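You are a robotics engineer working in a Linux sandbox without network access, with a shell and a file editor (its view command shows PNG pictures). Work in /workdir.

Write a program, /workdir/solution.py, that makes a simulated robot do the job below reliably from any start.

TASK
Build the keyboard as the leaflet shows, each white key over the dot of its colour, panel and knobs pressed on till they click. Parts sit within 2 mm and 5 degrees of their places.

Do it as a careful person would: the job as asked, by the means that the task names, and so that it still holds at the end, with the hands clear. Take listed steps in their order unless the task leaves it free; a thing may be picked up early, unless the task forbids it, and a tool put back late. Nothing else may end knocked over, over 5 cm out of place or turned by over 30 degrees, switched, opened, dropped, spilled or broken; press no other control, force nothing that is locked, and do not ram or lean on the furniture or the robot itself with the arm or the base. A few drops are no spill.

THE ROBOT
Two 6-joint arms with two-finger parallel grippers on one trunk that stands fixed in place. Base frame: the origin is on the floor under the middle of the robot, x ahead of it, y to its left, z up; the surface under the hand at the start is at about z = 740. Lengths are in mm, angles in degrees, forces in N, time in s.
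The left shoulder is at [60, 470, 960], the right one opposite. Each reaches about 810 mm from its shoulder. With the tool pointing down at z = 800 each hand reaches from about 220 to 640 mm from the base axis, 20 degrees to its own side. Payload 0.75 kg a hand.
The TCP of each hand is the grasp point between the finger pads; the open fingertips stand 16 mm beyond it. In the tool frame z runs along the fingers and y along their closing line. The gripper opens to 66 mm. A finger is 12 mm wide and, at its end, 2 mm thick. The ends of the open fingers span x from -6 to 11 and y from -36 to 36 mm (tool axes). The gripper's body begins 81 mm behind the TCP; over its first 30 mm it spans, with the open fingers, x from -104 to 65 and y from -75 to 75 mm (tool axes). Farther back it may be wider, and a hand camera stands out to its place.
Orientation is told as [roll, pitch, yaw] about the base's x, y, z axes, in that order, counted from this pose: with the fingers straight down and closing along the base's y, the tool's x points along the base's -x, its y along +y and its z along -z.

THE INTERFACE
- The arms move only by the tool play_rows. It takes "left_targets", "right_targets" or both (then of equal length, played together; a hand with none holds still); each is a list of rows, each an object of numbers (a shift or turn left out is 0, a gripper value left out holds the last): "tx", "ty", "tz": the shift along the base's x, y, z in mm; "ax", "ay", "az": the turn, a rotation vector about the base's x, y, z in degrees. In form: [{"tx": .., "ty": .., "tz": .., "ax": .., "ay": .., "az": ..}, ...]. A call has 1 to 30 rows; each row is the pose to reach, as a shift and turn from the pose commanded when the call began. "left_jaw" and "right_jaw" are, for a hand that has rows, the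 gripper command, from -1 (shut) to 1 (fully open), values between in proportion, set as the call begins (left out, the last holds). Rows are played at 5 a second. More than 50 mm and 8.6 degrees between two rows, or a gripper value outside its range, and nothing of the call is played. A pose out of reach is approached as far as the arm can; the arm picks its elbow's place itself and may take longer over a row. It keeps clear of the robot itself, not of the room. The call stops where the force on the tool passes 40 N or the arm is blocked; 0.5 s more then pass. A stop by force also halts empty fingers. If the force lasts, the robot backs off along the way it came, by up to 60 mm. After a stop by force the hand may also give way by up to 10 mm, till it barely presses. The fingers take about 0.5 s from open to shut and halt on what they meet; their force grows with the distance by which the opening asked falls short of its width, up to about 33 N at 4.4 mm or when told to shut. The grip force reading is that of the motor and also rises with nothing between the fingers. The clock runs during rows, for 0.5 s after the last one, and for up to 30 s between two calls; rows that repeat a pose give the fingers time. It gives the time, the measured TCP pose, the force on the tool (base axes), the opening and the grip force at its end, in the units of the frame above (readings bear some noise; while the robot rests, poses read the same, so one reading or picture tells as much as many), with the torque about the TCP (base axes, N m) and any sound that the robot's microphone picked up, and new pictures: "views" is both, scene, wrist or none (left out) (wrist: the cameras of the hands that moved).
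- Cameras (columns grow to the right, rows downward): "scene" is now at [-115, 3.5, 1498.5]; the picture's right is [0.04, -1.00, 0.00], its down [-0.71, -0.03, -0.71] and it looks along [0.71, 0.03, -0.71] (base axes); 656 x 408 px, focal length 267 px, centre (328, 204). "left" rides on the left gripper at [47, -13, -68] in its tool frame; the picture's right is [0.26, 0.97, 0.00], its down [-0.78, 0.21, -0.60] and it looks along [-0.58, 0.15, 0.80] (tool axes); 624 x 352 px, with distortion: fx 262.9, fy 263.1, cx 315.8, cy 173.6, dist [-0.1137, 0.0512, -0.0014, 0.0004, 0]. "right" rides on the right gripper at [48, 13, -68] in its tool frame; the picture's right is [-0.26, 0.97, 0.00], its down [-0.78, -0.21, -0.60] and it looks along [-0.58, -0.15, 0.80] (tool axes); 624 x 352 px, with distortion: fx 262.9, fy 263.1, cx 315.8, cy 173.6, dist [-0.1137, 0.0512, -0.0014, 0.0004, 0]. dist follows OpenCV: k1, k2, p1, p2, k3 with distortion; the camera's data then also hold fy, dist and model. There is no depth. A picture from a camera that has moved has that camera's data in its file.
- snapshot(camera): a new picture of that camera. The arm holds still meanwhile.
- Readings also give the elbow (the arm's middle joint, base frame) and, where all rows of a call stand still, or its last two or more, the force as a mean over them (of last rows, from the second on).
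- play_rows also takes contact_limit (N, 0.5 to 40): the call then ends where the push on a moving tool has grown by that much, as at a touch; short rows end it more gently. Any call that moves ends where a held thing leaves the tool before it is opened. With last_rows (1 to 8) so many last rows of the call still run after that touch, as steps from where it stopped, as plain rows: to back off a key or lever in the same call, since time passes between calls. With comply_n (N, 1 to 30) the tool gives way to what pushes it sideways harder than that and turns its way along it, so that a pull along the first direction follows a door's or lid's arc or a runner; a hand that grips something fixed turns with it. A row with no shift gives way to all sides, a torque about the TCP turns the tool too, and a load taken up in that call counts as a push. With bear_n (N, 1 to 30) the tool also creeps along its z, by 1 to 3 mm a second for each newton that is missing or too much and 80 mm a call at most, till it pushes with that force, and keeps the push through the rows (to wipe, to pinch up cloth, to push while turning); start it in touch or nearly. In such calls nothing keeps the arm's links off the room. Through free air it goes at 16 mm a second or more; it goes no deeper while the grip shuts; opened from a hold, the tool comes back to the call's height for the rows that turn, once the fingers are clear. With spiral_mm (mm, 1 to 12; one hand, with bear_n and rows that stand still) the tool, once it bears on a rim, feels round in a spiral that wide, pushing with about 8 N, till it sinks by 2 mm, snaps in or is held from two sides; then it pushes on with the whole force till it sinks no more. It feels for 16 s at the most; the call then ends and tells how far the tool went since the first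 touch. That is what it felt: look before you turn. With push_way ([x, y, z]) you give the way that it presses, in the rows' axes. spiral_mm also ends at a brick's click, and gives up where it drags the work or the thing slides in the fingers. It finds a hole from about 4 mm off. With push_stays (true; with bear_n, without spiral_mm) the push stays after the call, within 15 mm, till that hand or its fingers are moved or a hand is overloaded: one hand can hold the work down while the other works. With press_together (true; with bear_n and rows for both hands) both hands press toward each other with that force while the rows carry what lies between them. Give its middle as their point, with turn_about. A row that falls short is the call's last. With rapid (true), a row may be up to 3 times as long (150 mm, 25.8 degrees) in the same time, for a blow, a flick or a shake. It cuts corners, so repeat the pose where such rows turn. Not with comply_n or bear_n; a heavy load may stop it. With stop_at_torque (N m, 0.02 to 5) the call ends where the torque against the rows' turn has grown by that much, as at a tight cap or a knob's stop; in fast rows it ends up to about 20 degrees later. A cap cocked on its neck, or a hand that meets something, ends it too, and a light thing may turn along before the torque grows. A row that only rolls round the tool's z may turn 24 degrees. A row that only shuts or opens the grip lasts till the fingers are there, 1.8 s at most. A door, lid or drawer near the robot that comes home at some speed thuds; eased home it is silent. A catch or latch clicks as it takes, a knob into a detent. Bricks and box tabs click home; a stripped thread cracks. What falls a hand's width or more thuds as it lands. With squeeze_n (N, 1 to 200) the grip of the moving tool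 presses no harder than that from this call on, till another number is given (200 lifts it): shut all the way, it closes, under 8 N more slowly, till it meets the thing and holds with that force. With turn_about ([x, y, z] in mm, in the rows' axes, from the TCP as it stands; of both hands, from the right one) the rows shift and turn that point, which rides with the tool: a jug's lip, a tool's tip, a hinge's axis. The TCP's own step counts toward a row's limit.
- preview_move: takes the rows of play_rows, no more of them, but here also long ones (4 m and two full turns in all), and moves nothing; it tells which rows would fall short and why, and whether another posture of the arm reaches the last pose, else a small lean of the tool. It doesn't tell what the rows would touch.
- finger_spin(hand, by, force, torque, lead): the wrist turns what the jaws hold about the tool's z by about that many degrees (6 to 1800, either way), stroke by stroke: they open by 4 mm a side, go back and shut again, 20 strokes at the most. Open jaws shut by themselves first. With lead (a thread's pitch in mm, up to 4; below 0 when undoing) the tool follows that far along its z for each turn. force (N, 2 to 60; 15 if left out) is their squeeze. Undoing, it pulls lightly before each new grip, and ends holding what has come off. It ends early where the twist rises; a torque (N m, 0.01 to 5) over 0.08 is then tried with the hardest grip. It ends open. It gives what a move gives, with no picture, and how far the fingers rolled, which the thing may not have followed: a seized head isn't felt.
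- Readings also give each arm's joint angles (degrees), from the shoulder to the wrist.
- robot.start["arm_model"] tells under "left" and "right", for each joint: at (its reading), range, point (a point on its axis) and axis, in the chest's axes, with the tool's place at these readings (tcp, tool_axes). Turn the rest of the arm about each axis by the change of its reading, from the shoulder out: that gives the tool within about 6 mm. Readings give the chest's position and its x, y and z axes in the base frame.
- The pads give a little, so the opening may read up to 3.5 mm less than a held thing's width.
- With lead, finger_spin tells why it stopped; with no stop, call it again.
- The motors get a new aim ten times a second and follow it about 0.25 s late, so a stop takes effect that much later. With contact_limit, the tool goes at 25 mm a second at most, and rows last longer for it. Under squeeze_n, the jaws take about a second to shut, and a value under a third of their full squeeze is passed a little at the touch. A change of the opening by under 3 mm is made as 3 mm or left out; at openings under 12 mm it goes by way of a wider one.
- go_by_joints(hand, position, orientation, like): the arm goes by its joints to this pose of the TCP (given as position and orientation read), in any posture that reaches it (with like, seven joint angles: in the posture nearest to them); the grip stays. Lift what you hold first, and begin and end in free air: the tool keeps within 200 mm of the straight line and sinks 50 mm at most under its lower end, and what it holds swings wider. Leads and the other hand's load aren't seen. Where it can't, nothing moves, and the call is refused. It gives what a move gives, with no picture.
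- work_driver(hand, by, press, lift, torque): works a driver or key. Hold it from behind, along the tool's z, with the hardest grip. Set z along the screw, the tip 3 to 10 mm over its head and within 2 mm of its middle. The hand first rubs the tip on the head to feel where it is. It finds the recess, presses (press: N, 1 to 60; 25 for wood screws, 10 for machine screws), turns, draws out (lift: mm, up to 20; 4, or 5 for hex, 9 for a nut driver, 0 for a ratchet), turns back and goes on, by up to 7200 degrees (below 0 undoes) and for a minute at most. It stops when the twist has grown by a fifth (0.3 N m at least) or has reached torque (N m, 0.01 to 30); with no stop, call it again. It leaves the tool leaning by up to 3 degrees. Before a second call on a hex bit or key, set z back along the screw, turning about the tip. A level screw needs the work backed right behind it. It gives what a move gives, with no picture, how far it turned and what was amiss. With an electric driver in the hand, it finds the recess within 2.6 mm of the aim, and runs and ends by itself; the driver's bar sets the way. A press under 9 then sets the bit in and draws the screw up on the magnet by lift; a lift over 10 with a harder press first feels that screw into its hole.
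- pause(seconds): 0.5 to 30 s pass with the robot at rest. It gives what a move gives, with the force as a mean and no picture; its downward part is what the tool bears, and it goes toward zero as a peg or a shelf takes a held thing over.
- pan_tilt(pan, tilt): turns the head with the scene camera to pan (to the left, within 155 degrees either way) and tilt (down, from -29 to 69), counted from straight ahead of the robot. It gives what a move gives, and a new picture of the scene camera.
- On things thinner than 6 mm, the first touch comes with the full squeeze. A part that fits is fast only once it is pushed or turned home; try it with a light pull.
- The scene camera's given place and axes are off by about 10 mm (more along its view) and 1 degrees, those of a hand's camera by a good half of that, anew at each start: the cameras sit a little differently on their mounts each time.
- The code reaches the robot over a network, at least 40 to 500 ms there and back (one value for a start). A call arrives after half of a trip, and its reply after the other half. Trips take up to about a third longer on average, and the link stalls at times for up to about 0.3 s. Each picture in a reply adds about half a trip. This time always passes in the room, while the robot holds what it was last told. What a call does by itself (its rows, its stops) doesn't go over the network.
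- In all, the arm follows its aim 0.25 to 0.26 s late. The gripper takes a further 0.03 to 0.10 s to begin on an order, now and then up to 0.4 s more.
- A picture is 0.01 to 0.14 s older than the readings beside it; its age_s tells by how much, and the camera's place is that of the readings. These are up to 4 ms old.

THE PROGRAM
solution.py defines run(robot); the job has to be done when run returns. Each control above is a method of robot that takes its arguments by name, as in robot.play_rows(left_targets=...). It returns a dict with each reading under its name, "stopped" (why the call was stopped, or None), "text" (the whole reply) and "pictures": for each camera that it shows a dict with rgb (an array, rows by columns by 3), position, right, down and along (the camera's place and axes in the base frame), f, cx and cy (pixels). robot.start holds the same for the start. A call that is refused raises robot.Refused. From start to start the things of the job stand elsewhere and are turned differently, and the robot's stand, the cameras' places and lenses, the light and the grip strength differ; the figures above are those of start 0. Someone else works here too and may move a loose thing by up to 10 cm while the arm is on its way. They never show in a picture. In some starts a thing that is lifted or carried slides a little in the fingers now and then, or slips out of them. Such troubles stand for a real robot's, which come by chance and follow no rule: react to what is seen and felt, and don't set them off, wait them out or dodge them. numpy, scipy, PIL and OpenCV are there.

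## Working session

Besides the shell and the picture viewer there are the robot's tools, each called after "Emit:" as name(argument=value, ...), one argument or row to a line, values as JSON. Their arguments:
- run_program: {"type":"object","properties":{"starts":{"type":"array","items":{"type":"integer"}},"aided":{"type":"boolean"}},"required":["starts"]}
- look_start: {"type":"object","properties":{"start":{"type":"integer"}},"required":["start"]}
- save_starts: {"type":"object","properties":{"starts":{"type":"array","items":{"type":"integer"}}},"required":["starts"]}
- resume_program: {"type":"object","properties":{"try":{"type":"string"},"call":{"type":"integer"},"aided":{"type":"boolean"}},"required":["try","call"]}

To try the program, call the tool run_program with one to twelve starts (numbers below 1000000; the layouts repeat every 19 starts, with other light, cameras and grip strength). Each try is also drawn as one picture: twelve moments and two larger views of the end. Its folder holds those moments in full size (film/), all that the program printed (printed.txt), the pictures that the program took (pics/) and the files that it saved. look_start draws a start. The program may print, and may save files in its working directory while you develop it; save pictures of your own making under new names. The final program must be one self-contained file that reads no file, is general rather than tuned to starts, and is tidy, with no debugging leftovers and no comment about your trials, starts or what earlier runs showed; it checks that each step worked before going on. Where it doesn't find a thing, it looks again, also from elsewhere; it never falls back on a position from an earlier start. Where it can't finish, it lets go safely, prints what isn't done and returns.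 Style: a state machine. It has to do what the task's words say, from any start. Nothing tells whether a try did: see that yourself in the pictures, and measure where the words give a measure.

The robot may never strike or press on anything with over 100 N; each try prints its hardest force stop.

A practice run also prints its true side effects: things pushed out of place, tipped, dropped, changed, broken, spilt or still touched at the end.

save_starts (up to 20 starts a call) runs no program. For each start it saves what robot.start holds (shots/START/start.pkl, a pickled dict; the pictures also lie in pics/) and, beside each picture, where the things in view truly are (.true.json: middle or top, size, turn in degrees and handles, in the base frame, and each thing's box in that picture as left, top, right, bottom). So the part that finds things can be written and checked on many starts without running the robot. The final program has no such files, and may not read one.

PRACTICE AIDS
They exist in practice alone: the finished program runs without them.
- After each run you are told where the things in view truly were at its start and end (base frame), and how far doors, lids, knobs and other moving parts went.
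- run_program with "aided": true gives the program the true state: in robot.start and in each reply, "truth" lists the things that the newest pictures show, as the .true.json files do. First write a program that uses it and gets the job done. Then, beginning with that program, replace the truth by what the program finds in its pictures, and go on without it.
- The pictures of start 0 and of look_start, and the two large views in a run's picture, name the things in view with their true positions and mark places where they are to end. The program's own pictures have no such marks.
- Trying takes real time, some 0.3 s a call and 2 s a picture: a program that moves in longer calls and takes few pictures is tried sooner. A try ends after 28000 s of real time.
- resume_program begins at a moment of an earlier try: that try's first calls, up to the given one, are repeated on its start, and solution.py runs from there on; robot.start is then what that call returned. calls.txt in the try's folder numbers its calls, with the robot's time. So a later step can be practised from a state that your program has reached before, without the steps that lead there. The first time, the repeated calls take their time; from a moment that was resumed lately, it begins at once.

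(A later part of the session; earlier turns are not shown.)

```bash
cd /workdir; cat src/00_head.py src/10_frames.py src/20_shapes.py src/25_parts.py
```

```text
"""Builds the toy keyboard: contact strip, white keys, black keys, wheel, panel and knobs.

Lengths are in mm and angles in degrees. Poses are 4x4 matrices in the robot's base frame.
"""
import copy
import itertools

import cv2
import numpy as np
from scipy.optimize import least_squares
from scipy.spatial.transform import Rotation


# ---------------------------------------------------------------- frames

SAME = np.eye(4)


def frame(position, axes):
    pose = np.eye(4)
    pose[:3, :3], pose[:3, 3] = axes, position
    return pose


def shift(x=0.0, y=0.0, z=0.0):
    pose = np.eye(4)
    pose[:3, 3] = x, y, z
    return pose


def turn(axis, angle):
    i, j = {'x': (1, 2), 'y': (2, 0), 'z': (0, 1)}[axis]
    pose = np.eye(4)
    pose[i, i] = pose[j, j] = np.cos(np.radians(angle))
    pose[j, i] = np.sin(np.radians(angle))
    pose[i, j] = -pose[j, i]
    return pose


def twist(motion):
    """The pose for a shift and a rotation vector."""
    return frame(motion[:3], cv2.Rodrigues(np.radians(motion[3:6]))[0])


def untwist(pose):
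    return np.r_[pose[:3, 3], Rotation.from_matrix(pose[:3, :3]).as_rotvec(degrees=True)]


def inv(pose):
    return frame(-pose[:3, :3].T @ pose[:3, 3], pose[:3, :3].T)


def apply(pose, points):
    return np.asarray(points, float) @ pose[:3, :3].T + pose[:3, 3]


def norm(vectors):
    return np.linalg.norm(vectors, axis=-1)


def heading(vector):
    return np.degrees(np.arctan2(vector[1], vector[0]))


def angle_between(a, b):
    return np.degrees(np.arccos(np.clip(np.dot(a, b) / (norm(a) * norm(b)), -1, 1)))


# ---------------------------------------------------------------- shapes

class Solid:
    """A convex prism over an anticlockwise outline, or a frustum from it up to a second one."""

    def __init__(self, outline, bottom, top, place=SAME, smooth=False, roof=None):
        n = len(outline)
        foot, roof = np.c_[outline, np.full(n, bottom)], np.c_[outline if roof is None else roof, np.full(n, top)]
        sides = np.cross(np.roll(foot, -1, 0) - foot, roof - foot)
        self.corners = apply(place, np.r_[foot, roof])
        self.normals = np.r_[sides / norm(sides)[:, None], [[0, 0, -1], [0, 0, 1]]] @ place[:3, :3].T
        self.offsets = (self.normals @ self.corners.T).max(1)
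        self.edges = []
        for i in range(n):
            j = (i + 1) % n
            self.edges += [(i, j, i, n, False), (n + i, n + j, i, n + 1, False), (j, n + j, i, j, smooth)]

    def moved(self, pose):
        other = copy.copy(self)
        other.corners, other.normals = apply(pose, self.corners), self.normals @ pose[:3, :3].T
        other.offsets = self.offsets + other.normals @ pose[:3, 3]
        return other

    def depth(self, points):
        """How far points lie inside (negative: outside)."""
        return (self.offsets - points @ self.normals.T).min(-1)

    def hides(self, points, eye):
        room = self.offsets - 0.15 - points @ self.normals.T
        rate = (eye - points) @ self.normals.T
        reach = room / np.where(np.abs(rate) < 1e-9, 1e-9, rate)
        enter = np.where(rate < 0, reach, 0).max(1)
        return np.maximum(enter, 0) < np.where(rate >= 0, reach, 1).min(1)


def rectangle(x0, x1, y0, y1):
    return [(x0, y0), (x1, y0), (x1, y1), (x0, y1)]


def box(x0, x1, y0, y1, z0, z1):
    return Solid(rectangle(x0, x1, y0, y1), z0, z1)


def circle(x, y, radius, count):
    angles = np.arange(count) * 2 * np.pi / count
    return np.c_[x + radius * np.cos(angles), y + radius * np.sin(angles)]


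def cylinder(x, y, radius, z0, z1, place=SAME, count=24):
    return Solid(circle(x, y, radius * (1 + 3.3 / count ** 2), count), z0, z1, place, smooth=True)


def ring(x, y, z, radius, facing=1):
    """Edge samples of a flat round mark: point, tangent, the two faces' normals, smoothness."""
    flat = circle(0, 0, 1, 16 if radius > 4 else 10)
    return [np.r_[x + radius * c, y + radius * s, z, -s, c, 0, 0, 0, facing, 0, 0, facing, 0] for c, s in flat]


class Shape:
    """A union of solids with samples along its creases. Tone: 1 for white, -1 for black, else 0."""

    def __init__(self, solids, marks=(), tone=0, step=3.0):
        self.solids, self.tone = solids, tone
        rows = []
        for solid in solids:
            for i, j, first, second, smooth in solid.edges:
                a, b = solid.corners[i], solid.corners[j]
                count = max(1, round(norm(b - a) / step))
                rest = np.r_[(b - a) / norm(b - a), solid.normals[first], solid.normals[second], smooth]
                rows += [np.r_[a + (b - a) * (k + 0.5) / count, rest] for k in range(count)]
        rows = np.array(rows)
        covered = [self.depth(rows[:, :3] + 0.1 * sign * (rows[:, 6:9] - rows[:, 9:12]) * (1 - rows[:, 12:])) > 0
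                   for sign in (1, -1)]
        buried = self.depth(rows[:, :3] + 0.1 * (rows[:, 6:9] + rows[:, 9:12])) > 0
        rows = rows[~buried & ((covered[0] == covered[1]) | (rows[:, 12] > 0))]
        self.samples = np.array(list(rows) + [row for mark in marks for row in mark])
        self.corners = np.concatenate([solid.corners for solid in solids])
        self.low, self.high = self.corners.min(0), self.corners.max(0)
        self.middle = (self.low + self.high) / 2

    def moved(self, pose):
        other = copy.copy(self)
        other.solids, other.corners = [solid.moved(pose) for solid in self.solids], apply(pose, self.corners)
        ways = self.samples[:, 3:12].reshape(-1, 3, 3) @ pose[:3, :3].T
        other.samples = np.c_[apply(pose, self.samples[:, :3]), ways.reshape(-1, 9), self.samples[:, 12]]
        return other

    def depth(self, points):
        return np.max([solid.depth(points) for solid in self.solids], 0)

    def hides(self, points, eye):
        return np.any([solid.hides(points, eye) for solid in self.solids], 0)


# ---------------------------------------------------------------- the kit
# The case's frame lies on its floor in the middle of the row of dots, x to the back, y to the left.
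# Each part's frame has the same axes when the part is in its place.

TABLE_Z = 740.0
MAT_Z = 749.0
RAIL_Z = 9.6
PIN_Z = 21.9
DECK_Z = 27.1
FRONT_PINS = [(3.5 - i) * 23.5 for i in range(8)]
REAR_PINS = [86.95, 58.75, 30.55, 16.79, -10.07, -36.93, -63.79, -82.25]
BLACK_PINS = [72.85, 44.65, 3.36, -23.5, -50.36]
SHAFTS = [60.0, 0.0, -60.0]

CASE_WALLS = [box(-20.5, -15.7, -102.7, 148.8, 0, 11.4), box(-15.7, 148.7, -102.7, -95.8, 0, 27.1),
              box(-15.7, 84.1, 143.5, 148.8, 0, 15.0), box(-15.7, 84.1, 95.7, 101.7, 0, 23.3),
              box(84.1, 148.7, 95.7, 148.8, 0, 27.1), box(113.4, 148.7, -95.8, 95.7, 0, DECK_Z)]
CASE_BASE = box(-20.5, 148.7, -102.7, 148.8, -10.5, 0)
CASE = Shape([CASE_BASE] + CASE_WALLS
             + [box(x - 3.9, x + 3.9, -93.9, 93.9, 0, RAIL_Z) for x in (20, 44, 102)]
             + [box(x0, x1, y - 2.5, y + 2.5, 0, 28.5) for x0, x1 in ((21.5, 28.2), (39.2, 45.9)) for y in (111.3, 133.3)]
             + [cylinder(128, y, radius, DECK_Z, top, count=12) for y in SHAFTS for radius, top in ((4.5, 35), (3, 47.3))],
             [ring(0, y, 0, 7.4) for y in FRONT_PINS], step=4.0)
CASE_HULL = Shape([box(-20.5, 148.7, -102.7, 148.8, -10.5, 11.4), box(-15.7, 148.7, -102.7, 101.7, 11.4, DECK_Z),
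                   box(20, 148.7, 101.7, 148.8, 11.4, DECK_Z)], step=50)
CASE_LAYERS = [(Shape([CASE_BASE]), -1), (Shape(CASE_WALLS), 1)]


def white_key(offset, tail):
    return Shape([box(-34, 13.7, -11, 11, 0, 15.7), box(13.7, 91, offset - tail / 2, offset + tail / 2, 0, 15.7)],
                 [ring(-18.1, 0, 15.7, 7.45), ring(0, 0, 0, 1.9, -1), ring(82, offset, 0, 1.9, -1)], tone=1)


WHITE_KEYS = [white_key(rear - front, tail) for front, rear, tail in zip(FRONT_PINS, REAR_PINS, [12.6] * 3 + [11.95] * 4 + [22])]
BLACK_KEY = Shape([box(-9, 67, -5.9, 5.9, 0, 15.8),
                   Solid(rectangle(-8.8, 44.7, -5.75, 5.75), 15.8, 26.8, roof=rectangle(-3.1, 44.7, -5.3, 5.3))], step=2.0)
STRIP = Shape([box(-6.9, 6.9, -92, 92, 0, 5.9)], [ring(0, y, 5.9, 2.2) for y in (-86, 86)])
PANEL = Shape([box(-36.7, 17.3, -93.4, 93.4, 0, 7.7)], [ring(0, y, 7.7, 4.9) for y in SHAFTS], tone=1)
KNOB = Shape([cylinder(0, 0, 9.6, 0, 15.6)], [ring(0, 0, 16.4, 7.2)], tone=-1, step=2.0)
WHEEL = Shape([cylinder(0, 0, 19.8, -6.7, 6.7, turn('x', 90), 32), cylinder(0, 0, 3, -14, 14, turn('x', 90), 12)], tone=-1)
```

```bash
cd /workdir; cat src/30_views.py
```

```text
# ---------------------------------------------------------------- pictures and model fitting

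GLARE = 0.2


class View:
    """An undistorted picture, its camera's pose and the pixels that the fingers leave free."""

    def __init__(self, picture, pose):
        self.pose, self.f = pose, picture['f']
        rgb = picture['rgb'].astype(np.float32)
        height, width = rgb.shape[:2]
        self.centre = np.array([picture['cx'], picture['cy']], float)
        self.free = np.ones((height, width), np.uint8)
        if 'dist' in picture:
            lens = np.array([[self.f, 0, picture['cx']], [0, picture['fy'], picture['cy']], [0, 0, 1]])
            self.centre += (20, 12)
            plain = np.array([[self.f, 0, self.centre[0]], [0, self.f, self.centre[1]], [0, 0, 1]])
            maps = cv2.initUndistortRectifyMap(lens, np.array(picture['dist'], float), None, plain,
                                               (width + 40, height + 24), cv2.CV_32FC1)
            rgb = cv2.remap(rgb, *maps, cv2.INTER_CUBIC, borderMode=cv2.BORDER_REPLICATE)
            self.free = cv2.remap(self.free, *maps, cv2.INTER_NEAREST)
        self.rgb = rgb
        self.free = cv2.erode(self.free, np.ones((5, 5), np.uint8), borderValue=0)
        self.inside = self.free.copy()

    def project(self, points):
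        local = apply(inv(self.pose), points)
        return self.f * local[..., :2] / np.maximum(local[..., 2:], 4.0) + self.centre

    def ground(self, pixels, height):
        """Where the rays through these pixels meet a level plane."""
        pixels = np.asarray(pixels, float)
        rays = ((pixels - self.centre) / self.f) @ self.pose[:3, :2].T + self.pose[:3, 2]
        return self.pose[:3, 3] + rays * (height - self.pose[2, 3]) / np.minimum(rays[..., 2:], -0.05)

    def is_free(self, pixels):
        column, row = np.round(pixels).astype(int).T
        return self.free[np.clip(row, 0, len(self.free) - 1), np.clip(column, 0, self.free.shape[1] - 1)] > 0

    def colours(self, pixels):
        pixels = pixels.astype(np.float32)
        return cv2.remap(self.rgb, pixels[..., 0], pixels[..., 1], cv2.INTER_CUBIC, borderMode=cv2.BORDER_REPLICATE)

    def paint(self, canvas, shape, pose, value=1, origin=(0, 0), top_only=False):
        for solid in shape.solids:
            corners = solid.corners
            if top_only:
                face = np.argmax(solid.normals @ pose[2, :3])
                corners = corners[corners @ solid.normals[face] > solid.offsets[face] - 0.1]
            fill_hull(canvas, self.project(apply(pose, corners)) - origin, value)
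        return canvas

    def visible(self, shape, pose, blockers=()):
        """The shape's edge samples in sight, and for each the way in space toward its brighter side."""
        eye = apply(inv(pose), self.pose[:3, 3])
        rows = shape.samples
        pixels = self.project(apply(pose, rows[:, :3]))
        rays = eye - rows[:, :3]
        rays /= norm(rays)[:, None]
        facing = np.stack([(rows[:, 6:9] * rays).sum(1), (rows[:, 9:12] * rays).sum(1)], 1)
        outline = facing.min(1) <= 0
        keep = np.where(rows[:, 12] > 0, outline & (facing.max(1) > 0), facing.max(1) > 0.12)
        keep &= self.is_free(pixels) & (np.abs((rows[:, 3:6] * rays).sum(1)) < 0.97)
        rows, facing, outline = rows[keep], facing[keep], outline[keep]
        keep = np.ones(len(rows), bool)
        for other, other_pose in [(shape, pose), *blockers]:
            into = inv(other_pose) @ pose
            if other.solids and len(rows):
                keep &= ~other.hides(apply(into, rows[:, :3]), apply(into, eye))
        rows, facing, outline = rows[keep], facing[keep], outline[keep]
        first, second = rows[:, 6:9], rows[:, 9:12]
        brighter = np.zeros((len(rows), 3))
        if shape.tone < 0:
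            brighter = (first + second) * (outline | (facing.min(1) < 0.12))[:, None]
        elif shape.tone > 0:
            up = pose[2, :3]
            for top, side, seen in ((first, second, facing[:, 0]), (second, first, facing[:, 1])):
                brighter -= side * ((top @ up > 0.8) & (side @ up < 0.5) & (seen > 0))[:, None]
        return rows[:, :3], rows[:, 3:6], brighter

    def edges(self, shape, pose, window, blockers=()):
        """Looks for the shape's edges within a window: points, pixels found, normals and weights."""
        points, tangents, brighter = self.visible(shape, pose, blockers)
        if not len(points):
            return points, np.zeros((0, 2)), np.zeros((0, 2)), np.zeros(0)
        pixels = self.project(apply(pose, points))
        along = self.project(apply(pose, points + 0.2 * tangents)) - pixels
        along /= norm(along)[:, None] + 1e-9
        across = along[:, ::-1] * (-1, 1)
        polarity = np.sign(((self.project(apply(pose, points + 0.2 * brighter)) - pixels) * across).sum(1))
        polarity *= norm(brighter) > 0
        steps = np.arange(-window - 1.5, window + 1.51, 0.5)
        track = pixels[:, None] + steps[:, None] * across[:, None]
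        profile = sum(self.colours(track + k * along[:, None]) for k in (-1, 0, 1)) / 3
        slope, light_slope = (np.where(polarity[:, None] == 0, norm(change), polarity[:, None] * change.sum(2) / 3 ** 0.5)
                              for change in (level[:, 2:] - level[:, :-2] for level in (profile, profile ** 2)))
        steps, index = steps[1:-1], np.arange(len(points))
        peak = slope[:, 2:-2] * (slope[:, 2:-2] >= np.maximum(slope[:, 1:-3], slope[:, 3:-1]))
        best = np.argmax(peak * np.exp(-0.5 * (steps[2:-2] / window) ** 2), 1)
        weight = np.clip((peak[index, best] - 5) / 15, 0, 1)
        best += 1 + np.argmax([light_slope[index, best + k] for k in (1, 2, 3)], 0)
        before, top, after = (light_slope[index, best + k] for k in (-1, 0, 1))
        offset = steps[best] + np.clip(0.25 * (before - after) / np.minimum(before - 2 * top + after, -1e-6), -0.4, 0.4)
        worth = np.where((polarity == 0) & (shape.tone != 0), 0.3, 1)
        return points, pixels + (offset + GLARE * polarity)[:, None] * across, across, np.c_[weight * worth, worth]


def fill_hull(canvas, pixels, value):
    hull = cv2.convexHull(np.round(np.clip(pixels, -3e3, 3e3) * 16).astype(np.int32))
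    cv2.fillConvexPoly(canvas, hull, value, cv2.LINE_8, 4)


class Fit:
    """A shape's pose fitted to the edges in some views, held loosely to a guess.

    Each sight is (view, shape, blockers). `spread` gives the guess's uncertainty in the shape's own frame.
    `share` is the part of the expected edges that was found in place and `count` their number; `ends` is
    that part among the edges that fix the shape lengthwise or sideways, whichever is less.
    """

    def __init__(self, sights, guess, spread, windows=(6, 4, 2.5, 2), start=None):
        self.pose = guess if start is None else start
        self.share, self.count, self.ends, self.information = 0.0, 0, 0.0, np.zeros((6, 6))
        hold = 1 / np.array(spread, float) ** 2
        for window in windows:
            found = [(view, *view.edges(shape, self.pose, window, blockers)) for view, shape, blockers in sights]
            found = [item for item in found if len(item[1])]
            if not found:
                return
            weight, worth = np.concatenate([item[4] for item in found]).T
            for _ in range(4):
                error, slopes = (np.concatenate(part) for part in zip(*(self.misfit(*item[:4]) for item in found)))
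                trust = weight / (1 + (3 * error / window) ** 2) * 16 / window ** 2
                self.information = slopes.T @ (slopes * trust[:, None])
                pull = slopes.T @ (trust * error) + hold * untwist(inv(guess) @ self.pose)
                self.pose = self.pose @ twist(-np.linalg.solve(self.information + np.diag(hold), pull))
        weight = weight * np.exp(-0.5 * (error / 0.7) ** 2)
        bearing = slopes[:, :2] ** 2 / (slopes[:, :3] ** 2).sum(1, keepdims=True)
        self.count = weight.sum()
        self.share, self.ends = self.count / worth.sum(), (weight @ bearing / (worth @ bearing + 0.5)).min()

    def misfit(self, view, points, pixels, across):
        into = inv(view.pose) @ self.pose
        local = apply(into, points)
        depth = np.maximum(local[:, 2:], 4.0)
        flat = local[:, :2] / depth
        error = ((view.f * flat + view.centre - pixels) * across).sum(1)
        slope = (view.f / depth * np.c_[across, -(across * flat).sum(1)]) @ into[:3, :3]
        return error, np.c_[slope, np.radians(np.cross(points, slope))]


def match(view, evidence, layers, poses, reach, margin=2, top_only=False):
    """Slides each pose's painted outline over a map of evidence: (score, moved pose), the best first."""
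    results, shape = [], layers[0][0]
    for pose in poses:
        pixels = view.project(apply(pose, shape.corners))
        low, high = np.floor(pixels.min(0)).astype(int) - margin, np.ceil(pixels.max(0)).astype(int) + margin
        if (high - low).max() > 900:
            continue
        stamp = np.zeros((high - low)[::-1], np.float32)
        for layer, value in layers:
            view.paint(stamp, layer, pose, value, low, top_only)
        window = cv2.warpAffine(evidence, np.float32([[1, 0, reach - low[0]], [0, 1, reach - low[1]]]),
                                tuple(int(n) for n in high - low + 2 * reach), flags=cv2.INTER_NEAREST)
        _, score, _, place = cv2.minMaxLoc(cv2.matchTemplate(window, stamp, cv2.TM_CCORR))
        middle = apply(pose, shape.middle)
        moved = view.ground(view.project(middle) + np.array(place) - reach, middle[2])
        results.append((score, shift(*(moved - middle)) @ pose))
    return sorted(results, key=lambda result: -result[0])


def best_fit(sights, guess, spread, scatter, tries, windows=(5, 3, 2, 2)):
    """The best of several fits that begin scattered about the guess."""
    random, middle = np.random.default_rng(0), shift(*sights[0][1].middle)
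    starts = [guess @ middle @ twist(random.normal(size=6) * scatter * bool(k)) @ inv(middle) for k in range(tries)]
    return max((Fit(sights, guess, spread, windows, start) for start in starts), key=lambda fit: fit.share * (fit.ends + 0.5) * fit.count ** 0.3)
```

```bash
cd /workdir; cat src/40_arm.py
```

```text
# ---------------------------------------------------------------- the arms

UPPER_ARM, FOREARM, WRIST_TO_TCP = (60.0, 300.0), 300.0, 199.7
JOINT_LOW = np.array([-150.0, -60.0, 28.0, -160.0, 12.0, -166.0])
JOINT_HIGH = np.array([150.0, 66.0, 165.0, 160.0, 120.0, 166.0])
HALF_SLACK = np.array([0.13, 0.83, 0.35, 0.11, 0.18, 0.17])
RUN_UP = np.array([0.15, 0.45, 0.3, 0.3, 0.3, 0.4])
DOWN = turn('y', 180)
OPEN = 66.0

MOUNTS = {side: frame((47.6, 12.55 * s, -68.15), Rotation.from_matrix(
    [[-0.256 * s, -0.7757, -0.5769], [0.9667, -0.2055 * s, -0.1528 * s], [0, -0.5968, 0.8024]]).as_matrix())
    for side, s in (('left', -1), ('right', 1))}

# One finger in the tool's frame, y counted from its inner face: its straight edges, and two hulls.
FINGER_EDGES = [((8.8, 2.73, 14.69), (17.31, 19.73, -24.57), 30), ((7.2, -0.08, 16.2), (1.4, -0.13, 16.13), 6),
                ((-1.24, 0.05, 14.28), (-19.61, 5.18, -35.83), 30)]
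FINGER_HULLS = [np.array([(9.1, 0, 16.2), (9.1, 2.1, 16.2), (-0.6, 0, 16.1), (-0.6, 2.1, 16.1), (19.4, 24.2, -34.8),
                          (22.4, 6.6, -34.8), (-30.3, 8.2, -65), (-30.3, 25, -65)]),
                np.array([(x, y, z) for y in (6.9, 26.2) for x, z in
                          [*circle(15.7, -50.7, 13.2, 16), (-20, -55), (15.7, -78), (18.5, -33)]])]


BODY = np.array([(x, y, -81) for x in np.linspace(-30, 30, 6) for y in np.linspace(-75, 75, 14)]
                + [(x, y, z) for x, z in ((-42, -81), (-54, -81), (-66, -81), (-78, -85), (-91, -90), (-104, -95),
                                          (-104, -108), (-104, -121), (-104, -135), (42, -70), (54, -62), (66, -55),
                                          (72, -66), (76, -78)) for y in np.linspace(-33, 33, 7)])
FINGER = np.concatenate([np.linspace(FINGER_HULLS[0][i], FINGER_HULLS[0][j], n) for i, j, n in
                         ((0, 2, 4), (1, 3, 4), (0, 5, 14), (1, 4, 14), (2, 6, 22), (3, 7, 22))])
TRAVEL_Z = 828.0


def both_fingers(points, width):
    points = points + (0, width / 2, 0)
    return points, points * (1, -1, 1)


def hand_points(width):
    return np.concatenate([BODY, *both_fingers(FINGER, width)])


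class FingerOutline:
    """The fingers' straight edges at one opening, in the form that `Fit` takes."""
    solids, tone = (), 0

    def __init__(self, width):
        self.samples = np.array([np.r_[point, (line[1] - line[0]) / norm(line[1] - line[0]), 0, 0, -1, 0, 0, -1, 0]
                                 for edge in FINGER_EDGES
                                 for line in both_fingers(np.linspace(*edge), width) for point in line])


def hand_axes(yaw, lean):
    """Fingers down, turned by yaw; a lean brings the camera on top."""
    return turn('z', yaw) @ turn('y', lean) @ DOWN


class Blocked(Exception):
    """A move was stopped or could not be made."""


class Arm:
    """One arm with its calibration, driven in joint space with the joints' slack made up for."""

    def __init__(self, robot, side):
        self.robot, self.side = robot, side
        self.sign = -1 if side == 'left' else 1
        self.shoulder = np.array([60.0, -470.0 * self.sign, 960.0])
        self.offsets, self.seat, self.mount = np.zeros(6), SAME, MOUNTS[side]
        self.trim, self.way = np.zeros(6), np.ones(6)
        self.load = None
        self.read(robot.start)
        self.aim = self.forward(self.joints + self.sag(self.joints))

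    def forward(self, q):
        s = self.sign
        return (shift(*self.shoulder) @ turn('z', s * q[0]) @ turn('y', q[1]) @ shift(UPPER_ARM[0], 0, UPPER_ARM[1])
                @ turn('y', q[2]) @ shift(z=FOREARM) @ turn('z', s * q[3]) @ turn('y', q[4]) @ turn('z', s * q[5])
                @ shift(z=WRIST_TO_TCP))

    def inverse(self, pose):
        wrist = pose[:3, 3] - pose[:3, 2] * WRIST_TO_TCP - self.shoulder
        upper, crook = np.hypot(*UPPER_ARM), np.arctan2(*UPPER_ARM)
        bend = np.arccos(np.clip((wrist @ wrist - upper ** 2 - FOREARM ** 2) / (2 * upper * FOREARM), -1, 1))
        lift = (np.arctan2(np.hypot(wrist[0], wrist[1]), wrist[2])
                - np.arctan2(FOREARM * np.sin(bend), upper + FOREARM * np.cos(bend)))
        rest = (turn('z', heading(wrist)) @ turn('y', np.degrees(lift + bend))).T @ pose
        return np.degrees([self.sign * np.arctan2(wrist[1], wrist[0]), lift - crook, bend + crook,
                           self.sign * np.arctan2(rest[1, 2], rest[0, 2]), np.arccos(np.clip(rest[2, 2], -1, 1)),
                           self.sign * np.arctan2(rest[2, 1], -rest[2, 0])])

    def sag(self, q):
        """What gravity asks of the command beyond the joints' angles."""
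        return np.array([0, -0.94 * np.sin(np.radians(q[1])) - 0.97, -0.53 * np.sin(np.radians(q[1] + q[2])), 0, 0.08, 0])

    def read(self, reply):
        self.reply = reply
        axes = Rotation.from_euler('xyz', reply[self.side + '_orientation'], degrees=True).as_matrix()
        self.reading = frame(reply[self.side + '_position'], axes @ DOWN[:3, :3])
        self.joints = self.inverse(self.reading)
        self.width = reply[self.side + '_width']

    def tool_at(self, q):
        return self.forward(q + self.offsets) @ self.seat

    @property
    def tool(self):
        return self.tool_at(self.joints)

    def solve(self, tool):
        return self.inverse(tool @ inv(self.seat)) - self.offsets

    def reaches(self, tool):
        q = self.solve(tool)
        return bool((q > JOINT_LOW).all() and (q < JOINT_HIGH).all())

    def view(self):
        """The hand camera's picture of the last reply, or a new one."""
        if self.side not in self.reply.get('pictures', ()):
            self.play([self.aim], views='wrist')
        view = View(self.reply['pictures'][self.side], self.tool @ self.mount)
        view.joints, view.width = self.joints, self.width
        fingers = np.zeros_like(view.free)
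        for hull in FINGER_HULLS:
            for points in both_fingers(hull, self.width):
                fill_hull(fingers, view.project(apply(self.tool, points)), 1)
        view.free[cv2.dilate(fingers, np.ones((9, 9), np.uint8)) > 0] = 0
        return view

    def play(self, aims, width=None, **options):
        """Plays commanded poses as rows, with more rows between those that lie far apart."""
        rows, last = [], self.aim
        for aim in aims:
            step = untwist(inv(last) @ aim)
            count = int(max(norm(step[:3]) / 48, norm(step[3:]) / 8.3)) + 1
            rows += [last @ twist(step * (k + 1) / count) for k in range(count)]
            last = aim
        if width is not None:
            options[self.side + '_jaw'] = float(np.clip(width / OPEN * 2 - 1, -1, 1))
        views = options.pop('views', 'none')
        while rows:
            chunk, rows = rows[:30], rows[30:]
            moves = [np.r_[row[:3, 3] - self.aim[:3, 3], untwist(row @ inv(self.aim))[3:]] for row in chunk]
            options[self.side + '_targets'] = [dict(zip(('tx', 'ty', 'tz', 'ax', 'ay', 'az'), move.tolist())) for move in moves]
            self.read(self.robot.play_rows(views='none' if rows else views, **options))
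            self.aim = chunk[-1]
            if self.reply['stopped'] or 'out of reach' in self.reply['text']:
                self.aim = self.forward(self.joints + self.sag(self.joints))
                raise Blocked(self.reply['stopped'] or 'out of reach')

    def command(self, q, way):
        slack = HALF_SLACK + (0, 0.59 * np.sin(np.radians(max(q[1], 0))), 0, 0, 0, 0)
        return self.forward(q + self.sag(q) + self.trim + slack * way)

    def follow(self, path, rest=1, learn=0.5, way=None, **options):
        """Leads the joints through these angles, taking up each joint's slack where it turns round."""
        last, aims = self.joints, []
        for q in path:
            moving = np.abs(q - last) > 0.015
            self.way = np.where(moving, np.sign(q - last), self.way) if way is None else way
            aims.append(self.command(q, self.way))
            last = np.where(moving, q, last)
        self.play(aims + aims[-1:] * rest, **options)
        self.trim += learn * (path[-1] - self.joints)

    def swoop(self, tool, drop=0.0, down=(0, 0, -1), learn=0.6, **options):
        """Comes to a pose with every joint turning the way it does in a descent, then sinks by `drop`."""
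        q = self.solve(tool)
        rate = self.solve(shift(*down) @ tool) - q
        way = np.where(rate >= 0, 1.0, -1.0)
        start = q - 4 * rate - way * RUN_UP
        below = [self.solve(shift(*np.multiply(down, depth)) @ tool) for depth in np.linspace(0, drop, int(drop / 3) + 2)]
        self.follow([start], rest=1, learn=0)
        self.follow([q, q] + below * (drop > 0), rest=2, learn=learn * (drop == 0), way=way, **options)

    def straight(self, start, goal, step):
        motion = untwist(inv(start) @ goal)
        count = int(max(norm(motion[:3]) / step, norm(motion[3:]) * 5 / step)) + 1
        return [self.solve(start @ twist(motion * (k + 1) / count)) for k in range(count)]

    def line(self, tool, step=12.0, **options):
        """Moves the tool straight to a pose."""
        self.follow(self.straight(self.tool, tool, step), **options)

    def error(self, tool):
        miss = untwist(inv(self.tool) @ tool)
        return norm(np.r_[miss[:3], miss[3:] * 0.8])

    def settle(self, tool, tolerance, tries=4):
        for attempt in range(tries):
            self.swoop(tool, learn=0.5 if attempt else 0.9)
            if self.error(tool) < tolerance:
                break

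    def lifted(self, tool):
        """The pose, raised till the hand and its load are at travelling height."""
        points = hand_points(OPEN)
        if self.load is not None:
            points = np.r_[points, apply(self.load.held, self.load.shape.corners)]
        return shift(z=max(0.0, TRAVEL_Z - apply(tool, points)[:, 2].min())) @ tool

    def travel(self, tool, **options):
        """Goes up to travelling height, across by the joints, and down to a pose."""
        here = self.tool
        up, over = self.lifted(here), self.lifted(tool)
        start, goal = self.solve(up), self.solve(over)
        poses = [self.tool_at(start + (goal - start) * t) for t in np.linspace(0, 1, 9)]
        steps = np.array([untwist(inv(a) @ b) for a, b in zip(poses, poses[1:])])
        count = int(8 * max(norm(steps[:, :3]).max() / 42, norm(steps[:, 3:]).max() / 7.5)) + 1
        path = self.straight(here, up, 20.0) if up[2, 3] > here[2, 3] + 1 else []
        for t in np.r_[0.4, np.arange(1, count + 1) + 0.1, count + 0.7, count + 1] / (count + 1):
            path.append(self.solve(self.lifted(self.tool_at(start + (goal - start) * t))))
        self.follow(path + (self.straight(over, tool, 15.0) if over[2, 3] > tool[2, 3] + 1 else []), **options)

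    def park(self):
        self.travel(self.tool_at(np.array([-15.0, 5, 105, 0, 65, -80])))

    def grip(self, width, rows=2, **options):
        self.play([self.aim] * rows, width=width, **options)

    def looking(self, target, distance, axes):
        """The tool's pose that shows a point in the clear part of the picture."""
        ray = (axes @ self.mount)[:3, :3] @ (0, -0.2, 0.98)
        return shift(*(np.asarray(target) - distance * ray - apply(axes, self.mount[:3, 3]))) @ axes
```

```bash
cd /workdir; cat src/50_calibration.py src/60_finding.py
```

```text
# ---------------------------------------------------------------- calibration

def redness(view):
    red, green, blue = cv2.split(view.rgb)
    return (np.clip((red - 1.75 * np.maximum(green, blue) - 5) / 10, -1, 1) * view.free).astype(np.float32)


def spot_case(view):
    """The case's rough pose in a picture of the whole table, or None."""
    evidence = redness(view)
    _, _, stats, centres = cv2.connectedComponentsWithStats(cv2.dilate(np.uint8(evidence > 0), np.ones((5, 5))))
    found = []
    for centre in centres[1:][stats[1:, 4] > 150]:
        x, y, _ = view.ground(centre, MAT_Z + 25)
        if 200 < x < 800 and abs(y) < 600:
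            poses = [shift(x, y, MAT_Z + 10.5) @ turn('z', yaw) @ shift(-64, -23) for yaw in range(-40, 41, 5)]
            for reach in (30, 5):
                best = match(view, evidence, CASE_LAYERS, poses, reach, margin=12)[0]
                poses = [best[1] @ shift(64, 23) @ turn('z', yaw) @ shift(-64, -23) for yaw in range(-6, 7)]
            found += [best] if best[1][0, 3] > 250 else []
    score, pose = max(found, key=lambda result: result[0], default=(0, None))
    return pose if score > 500 * (view.f / 270) ** 2 else None


def fit_case_from_afar(view, guess):
    """Fits the case in a picture of a camera whose pose is known only roughly."""
    evidence = redness(view)
    for reach, yaws in ((90, range(-12, 13, 3)), (10, range(-3, 4))):
        poses = [guess @ shift(64, 23, z) @ turn('z', yaw) @ shift(-64, -23) for yaw in yaws for z in (-14, 0, 14)]
        guess = match(view, evidence, CASE_LAYERS, poses, reach, margin=12)[0][1]
    random, best = np.random.default_rng(0), None
    for attempt in range(14):
        start = guess @ shift(64, 23) @ twist(random.normal(size=6) * (3, 3, 5, 2.5, 2.5, 1) * bool(attempt)) @ shift(-64, -23)
        fit = Fit([(view, CASE, ())], guess, (15, 15, 15, 5, 5, 5), (10, 7, 5, 3, 2, 2), start)
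        best = fit if best is None or fit.count > best.count else best
        if best.share > 0.5 and attempt > 2:
            break
    return best


def fit_mount(arm, views):
    """Finds where the camera sits from the fingers' outlines. Tells whether it did."""
    for view in views:
        view.pose, view.free = MOUNTS[arm.side], view.inside
    sights = [(view, FingerOutline(view.width), ()) for view in views]
    random, best = np.random.default_rng(0), None
    for attempt in range(60):
        start = twist(random.normal(size=6) * (5, 4, 6, 0.3, 0.3, 0.3) * bool(attempt))
        fit = Fit(sights, SAME, (5, 5, 7, 1, 1, 1), (30, 20, 10, 5, 3, 2, 2), start)
        best = fit if best is None or fit.count > best.count else best
        if best.share > 0.7 and attempt > 5:
            break
    arm.mount = inv(best.pose) @ MOUNTS[arm.side]
    return best.share > 0.5


class Calibration:
    """Finds the case's pose and the errors of the joints' readings from the hand cameras' sights of the case."""
    SPREAD = np.r_[30, 30, 1.0, 0.1, 0.1, 3, np.tile(np.r_[[2.5] * 6, 0.8, 0.5, 0.8, 0.3, 0.3, 0.3], 2)]

    def __init__(self, arms, case):
        self.arms, self.guess, self.case = arms, case, case
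        self.values, self.sights = np.zeros(30), []

    def add(self, arm, view, fit):
        floor = np.diag(np.array([0.3, 0.3, 0.3, 0.07, 0.07, 0.07]) ** 2)
        spread = 2 * np.linalg.inv(fit.information + 1e-4 * np.eye(6)) + floor
        self.sights.append((arm, view.joints, inv(view.pose) @ fit.pose, np.linalg.inv(np.linalg.cholesky(spread))))

    def misfit(self, values):
        self.case = self.guess @ twist(values[:6])
        for arm, own in zip(self.arms, values[6:].reshape(2, 12)):
            arm.offsets, arm.seat = own[:6], twist(own[6:])
        errors = [weight @ untwist(inv(arm.tool_at(q) @ arm.mount @ seen) @ self.case) for arm, q, seen, weight in self.sights]
        return np.r_[np.ravel(errors), values / self.SPREAD]

    def solve(self):
        self.values = least_squares(self.misfit, self.values, loss='soft_l1', f_scale=2, max_nfev=25).x
        return self.misfit(self.values)[:6 * len(self.sights)].reshape(-1, 6)


# ---------------------------------------------------------------- finding the loose parts

# How much of the red, green and blue light each key's dot takes away.
DOTS = [(0.28, 1.18, 1.29), (0.06, 0.49, 0.95), (0.03, 0.14, 0.85), (0.87, 0.49, 0.89),
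        (1.07, 0.40, 0.42), (1.02, 0.79, 0.38), (0.63, 0.97, 0.43), (0.01, 0.26, 0.19)]
ROLLS = [SAME], [turn('x', roll) for roll in (25, -25, 90, -90, 180)]
PALE = WHITE_KEYS + [STRIP, PANEL]
FREEDOM = {KNOB: (8, 8, 6, 1, 1, 0.01), WHEEL: (8, 8, 6, 4, 0.01, 6)}


class Thing:
    """A part that was seen. `sure` is false for a white key whose dot has not been read."""

    def __init__(self, shape, pose, quality, sure=True):
        self.shape, self.pose, self.quality, self.sure = shape, pose, quality, sure
        self.held = None

    @property
    def middle(self):
        return apply(self.pose, self.shape.middle)

    @property
    def bottom(self):
        return apply(self.pose, self.shape.corners)[:, 2].min()


def resting(shape, axes, x, y, floor):
    """The pose with these axes whose middle is over a point and whose lowest corner is on a floor."""
    middle = apply(axes, shape.middle)
    return shift(x - middle[0], y - middle[1], floor - apply(axes, shape.corners)[:, 2].min()) @ axes


def dot_mismatch(view, shape, pose):
    """How unlike its own dot the colour at a white key's dot is (under 1: like it), or None if it isn't in sight."""
    dot, plain = (view.project(apply(pose, np.c_[circle(x, 0, 5.8, 16), np.full(16, 15.7)])) for x in (-18.1, 1.0))
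    ray = apply(inv(pose), view.pose[:3, 3]) - (-18.1, 0, 15.7)
    if view.is_free(dot).mean() < 0.7 or ray[2] < 0.35 * norm(ray):
        return None
    white, colour = (np.median(view.colours(pixels[None])[0], 0) for pixels in (plain, dot[view.is_free(dot)]))
    taken, own = np.log(np.maximum(white, 1) / np.maximum(colour, 1)) + 1e-6, DOTS[WHITE_KEYS.index(shape)]
    return max(angle_between(taken, own) / 14, abs(np.log(norm(taken) / norm(own))) / 0.75)


class Search:
    """Finds parts in one view: light and dark patches are matched with outlines, then fitted edge by edge."""

    def __init__(self, view, known, area):
        self.view, self.known, self.hints = view, list(known), []
        self.scale = view.f / norm(view.ground(view.centre - (0, 50), MAT_Z) - view.pose[:3, 3])
        pixels = np.indices(view.free.shape)[::-1].transpose(1, 2, 0)
        self.open = view.free * area(view.ground(pixels, MAT_Z))
        for shape, pose in self.known:
            self.cover(shape, pose)
        rgb = cv2.GaussianBlur(view.rgb, (0, 0), 0.7).clip(8, None)
        low, high = rgb.min(2), rgb.max(2)
        self.light = np.minimum(self.contrast(rgb[..., 1:].mean(2), cv2.MORPH_OPEN, 0.10, 0.22), (low / high - 0.69) / 0.05).clip(-1)
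        self.dark = np.minimum(self.contrast(high, cv2.MORPH_CLOSE, -0.3, -0.55), ((low + 15) / (high + 15) - 0.55) / 0.1).clip(-1)

    def cover(self, shape, pose):
        self.open[cv2.dilate(self.view.paint(np.zeros_like(self.open), shape, pose), np.ones((3, 3))) > 0] = 0

    def contrast(self, level, operation, least, full):
        level = np.log(level)
        usual = np.median(level[self.open > 0]) if self.open.any() else 0
        level = np.where(self.open > 0, level, usual).astype(np.float32)
        ground = cv2.morphologyEx(cv2.blur(level, (5, 5)), operation, np.ones((int(40 * self.scale) * 2 + 1,) * 2))
        ground = np.maximum(ground, usual - 0.08) if full > 0 else np.minimum(ground, usual)
        return np.clip((level - ground - least) / (full - least), -1, 1).astype(np.float32)

    def patches(self, evidence):
        """The place and area of each patch that nothing known explains, the largest first."""
        solid = cv2.morphologyEx(np.uint8(evidence > 0) * self.open, cv2.MORPH_OPEN, np.ones((int(2 * self.scale) + 2,) * 2))
        count, labels, stats, centres = cv2.connectedComponentsWithStats(solid)
        for k in sorted(range(1, count), key=lambda k: -stats[k, 4]):
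            place = self.view.ground(centres[k], MAT_Z + 13)
            away = place - self.view.pose[:3, 3]
            area = stats[k, 4] * (away @ self.view.pose[:3, 2]) ** 3 / self.view.f ** 2 / -away[2]
            if area > 90 and norm(away[:2]) < -1.3 * away[2]:
                yield place, area

    def outlines(self, shape, poses, reach):
        evidence = (self.light if shape in PALE else self.dark) * self.open
        return match(self.view, evidence, [(shape, 1)], poses, int(reach * self.scale) + 1, top_only=shape in PALE)

    def fill(self, shape, pose):
        """The part of the outline that is in sight, and the part of that which has the shape's tone."""
        stamp = self.view.paint(np.zeros_like(self.open), shape, pose, top_only=shape in PALE) * self.open > 0
        seen = self.view.is_free(self.view.project(apply(pose, shape.samples[:, :3]))).mean()
        if shape is KNOB:
            evidence = np.maximum(self.light, self.dark) if (self.dark[stamp] > 0).sum() > 0.06 * stamp.sum() else self.dark
        else:
            evidence = self.light if shape in PALE else self.dark
        return seen, (evidence[stamp] > -0.5).sum() / (stamp.sum() + 1)

    def fit(self, shape, pose, tries=3):
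        """The thing that a guess leads to."""
        spread = np.array(FREEDOM.get(shape, (8, 8, 8, 8, 4, 5)))
        near = [item for item in self.known if norm(apply(item[1], item[0].middle) - pose[:3, 3]) < 60 + norm(item[0].high - item[0].low)]
        fit = best_fit([(self.view, shape, near)], pose, spread, (3, 1, 2, 2, 1, 1) * (spread > 1), tries, (6, 4, 2.5, 2))
        seen, fill = self.fill(shape, fit.pose)
        thing = Thing(shape, fit.pose, (fit.share + fit.ends) / 2 * min(1, seen + 0.1) * min(1, fill / 0.7))
        if shape in WHITE_KEYS:
            mismatch = dot_mismatch(self.view, shape, fit.pose)
            thing.sure = mismatch is not None and mismatch < 1
            thing.quality *= 1 - 0.05 * mismatch if thing.sure else 0.5 if fit.pose[2, 2] > 0.6 else 0.9
        if not TABLE_Z - 10 < thing.bottom < MAT_Z + 45:
            thing.quality = 0
        return thing

    def explain(self, shapes, model, place, reach, turns, floor):
        """Finds where a model's outline fits near a place, then tries the shapes there, first level, then tipped."""
        poses = [resting(model, turn('z', yaw), *place[:2], floor) for yaw in turns]
        score, pose = max(self.outlines(model, poses, reach), key=lambda result: result[0], default=(0, None))
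        seen, fill = self.fill(model, pose) if score > 0 else (0, 0)
        if seen < 0.6 or fill < 0.55:
            return []
        middle, yaws = apply(pose, model.middle), heading(pose[:3, 0]) + np.linspace(-0.6, 0.6, 5) * turns.step
        things = []
        for rolls in ROLLS:
            guesses = []
            for shape, roll, back in itertools.product(shapes, rolls, (0, 180)):
                poses = [resting(shape, turn('z', yaw + back) @ roll, *middle[:2], floor) for yaw in yaws[::1 + (len(rolls) > 1)]]
                for score, pose in self.outlines(shape, poses, 12)[:1]:
                    mismatch = dot_mismatch(self.view, shape, pose) if shape in WHITE_KEYS else None
                    guesses.append((score * (1 if mismatch is None else 2 if mismatch < 1.5 else 0.8), shape, pose))
            guesses.sort(key=lambda guess: -guess[0])
            things += [self.fit(shape, pose) for _, shape, pose in guesses[:max(2, 2 * len(rolls))]]
            if any(thing.quality > 0.62 for thing in things):
                break
        return things

    def light_things(self, place, area, shapes):
        things, whites = [], [shape for shape in shapes if shape in WHITE_KEYS]
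        if KNOB in shapes and area < 300:
            things.append(self.fit(KNOB, resting(KNOB, SAME, *place[:2], MAT_Z - 3)))
        if PANEL in shapes and area > 4000:
            things += self.explain([PANEL], PANEL, place, 50, range(0, 180, 5), MAT_Z + 5)
        if whites and 500 < area and not any(thing.quality > 0.62 for thing in things):
            things += self.explain(whites, WHITE_KEYS[1], place, 40, range(0, 360, 7), MAT_Z - 3)
        if STRIP in shapes and 500 < area and not any(thing.quality > 0.62 for thing in things):
            things += self.explain([STRIP], STRIP, place, 60, range(0, 180, 4), MAT_Z + 5)
        return things

    def dark_things(self, place, area, shapes):
        things = []
        if BLACK_KEY in shapes and area > 200:
            things += self.explain([BLACK_KEY], BLACK_KEY, place, 30, range(0, 360, 10), MAT_Z - 3)
        if WHEEL in shapes and 300 < area < 3000 and not any(thing.quality > 0.62 for thing in things):
            things += self.explain([WHEEL], WHEEL, place, 15, range(0, 180, 10), MAT_Z + 2)
        return things

    def find(self, shapes):
        """The things of these shapes. Patches left unexplained become hints."""
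        found = []
        for evidence, explain in ((self.light, self.light_things), (self.dark, self.dark_things)):
            tried = []
            while len(tried) < 20:
                patch = next((patch for patch in self.patches(evidence) if all(norm(patch[0] - old) > 3 for old in tried)), None)
                if patch is None:
                    break
                tried.append(patch[0])
                best = max(explain(*patch, shapes), key=lambda thing: thing.quality, default=None)
                if best is not None and best.quality > 0.5:
                    found.append(best)
                    self.known.append((best.shape, best.pose))
                    self.cover(best.shape, best.pose)
                else:
                    self.hints.append(patch[0])
        return found
```

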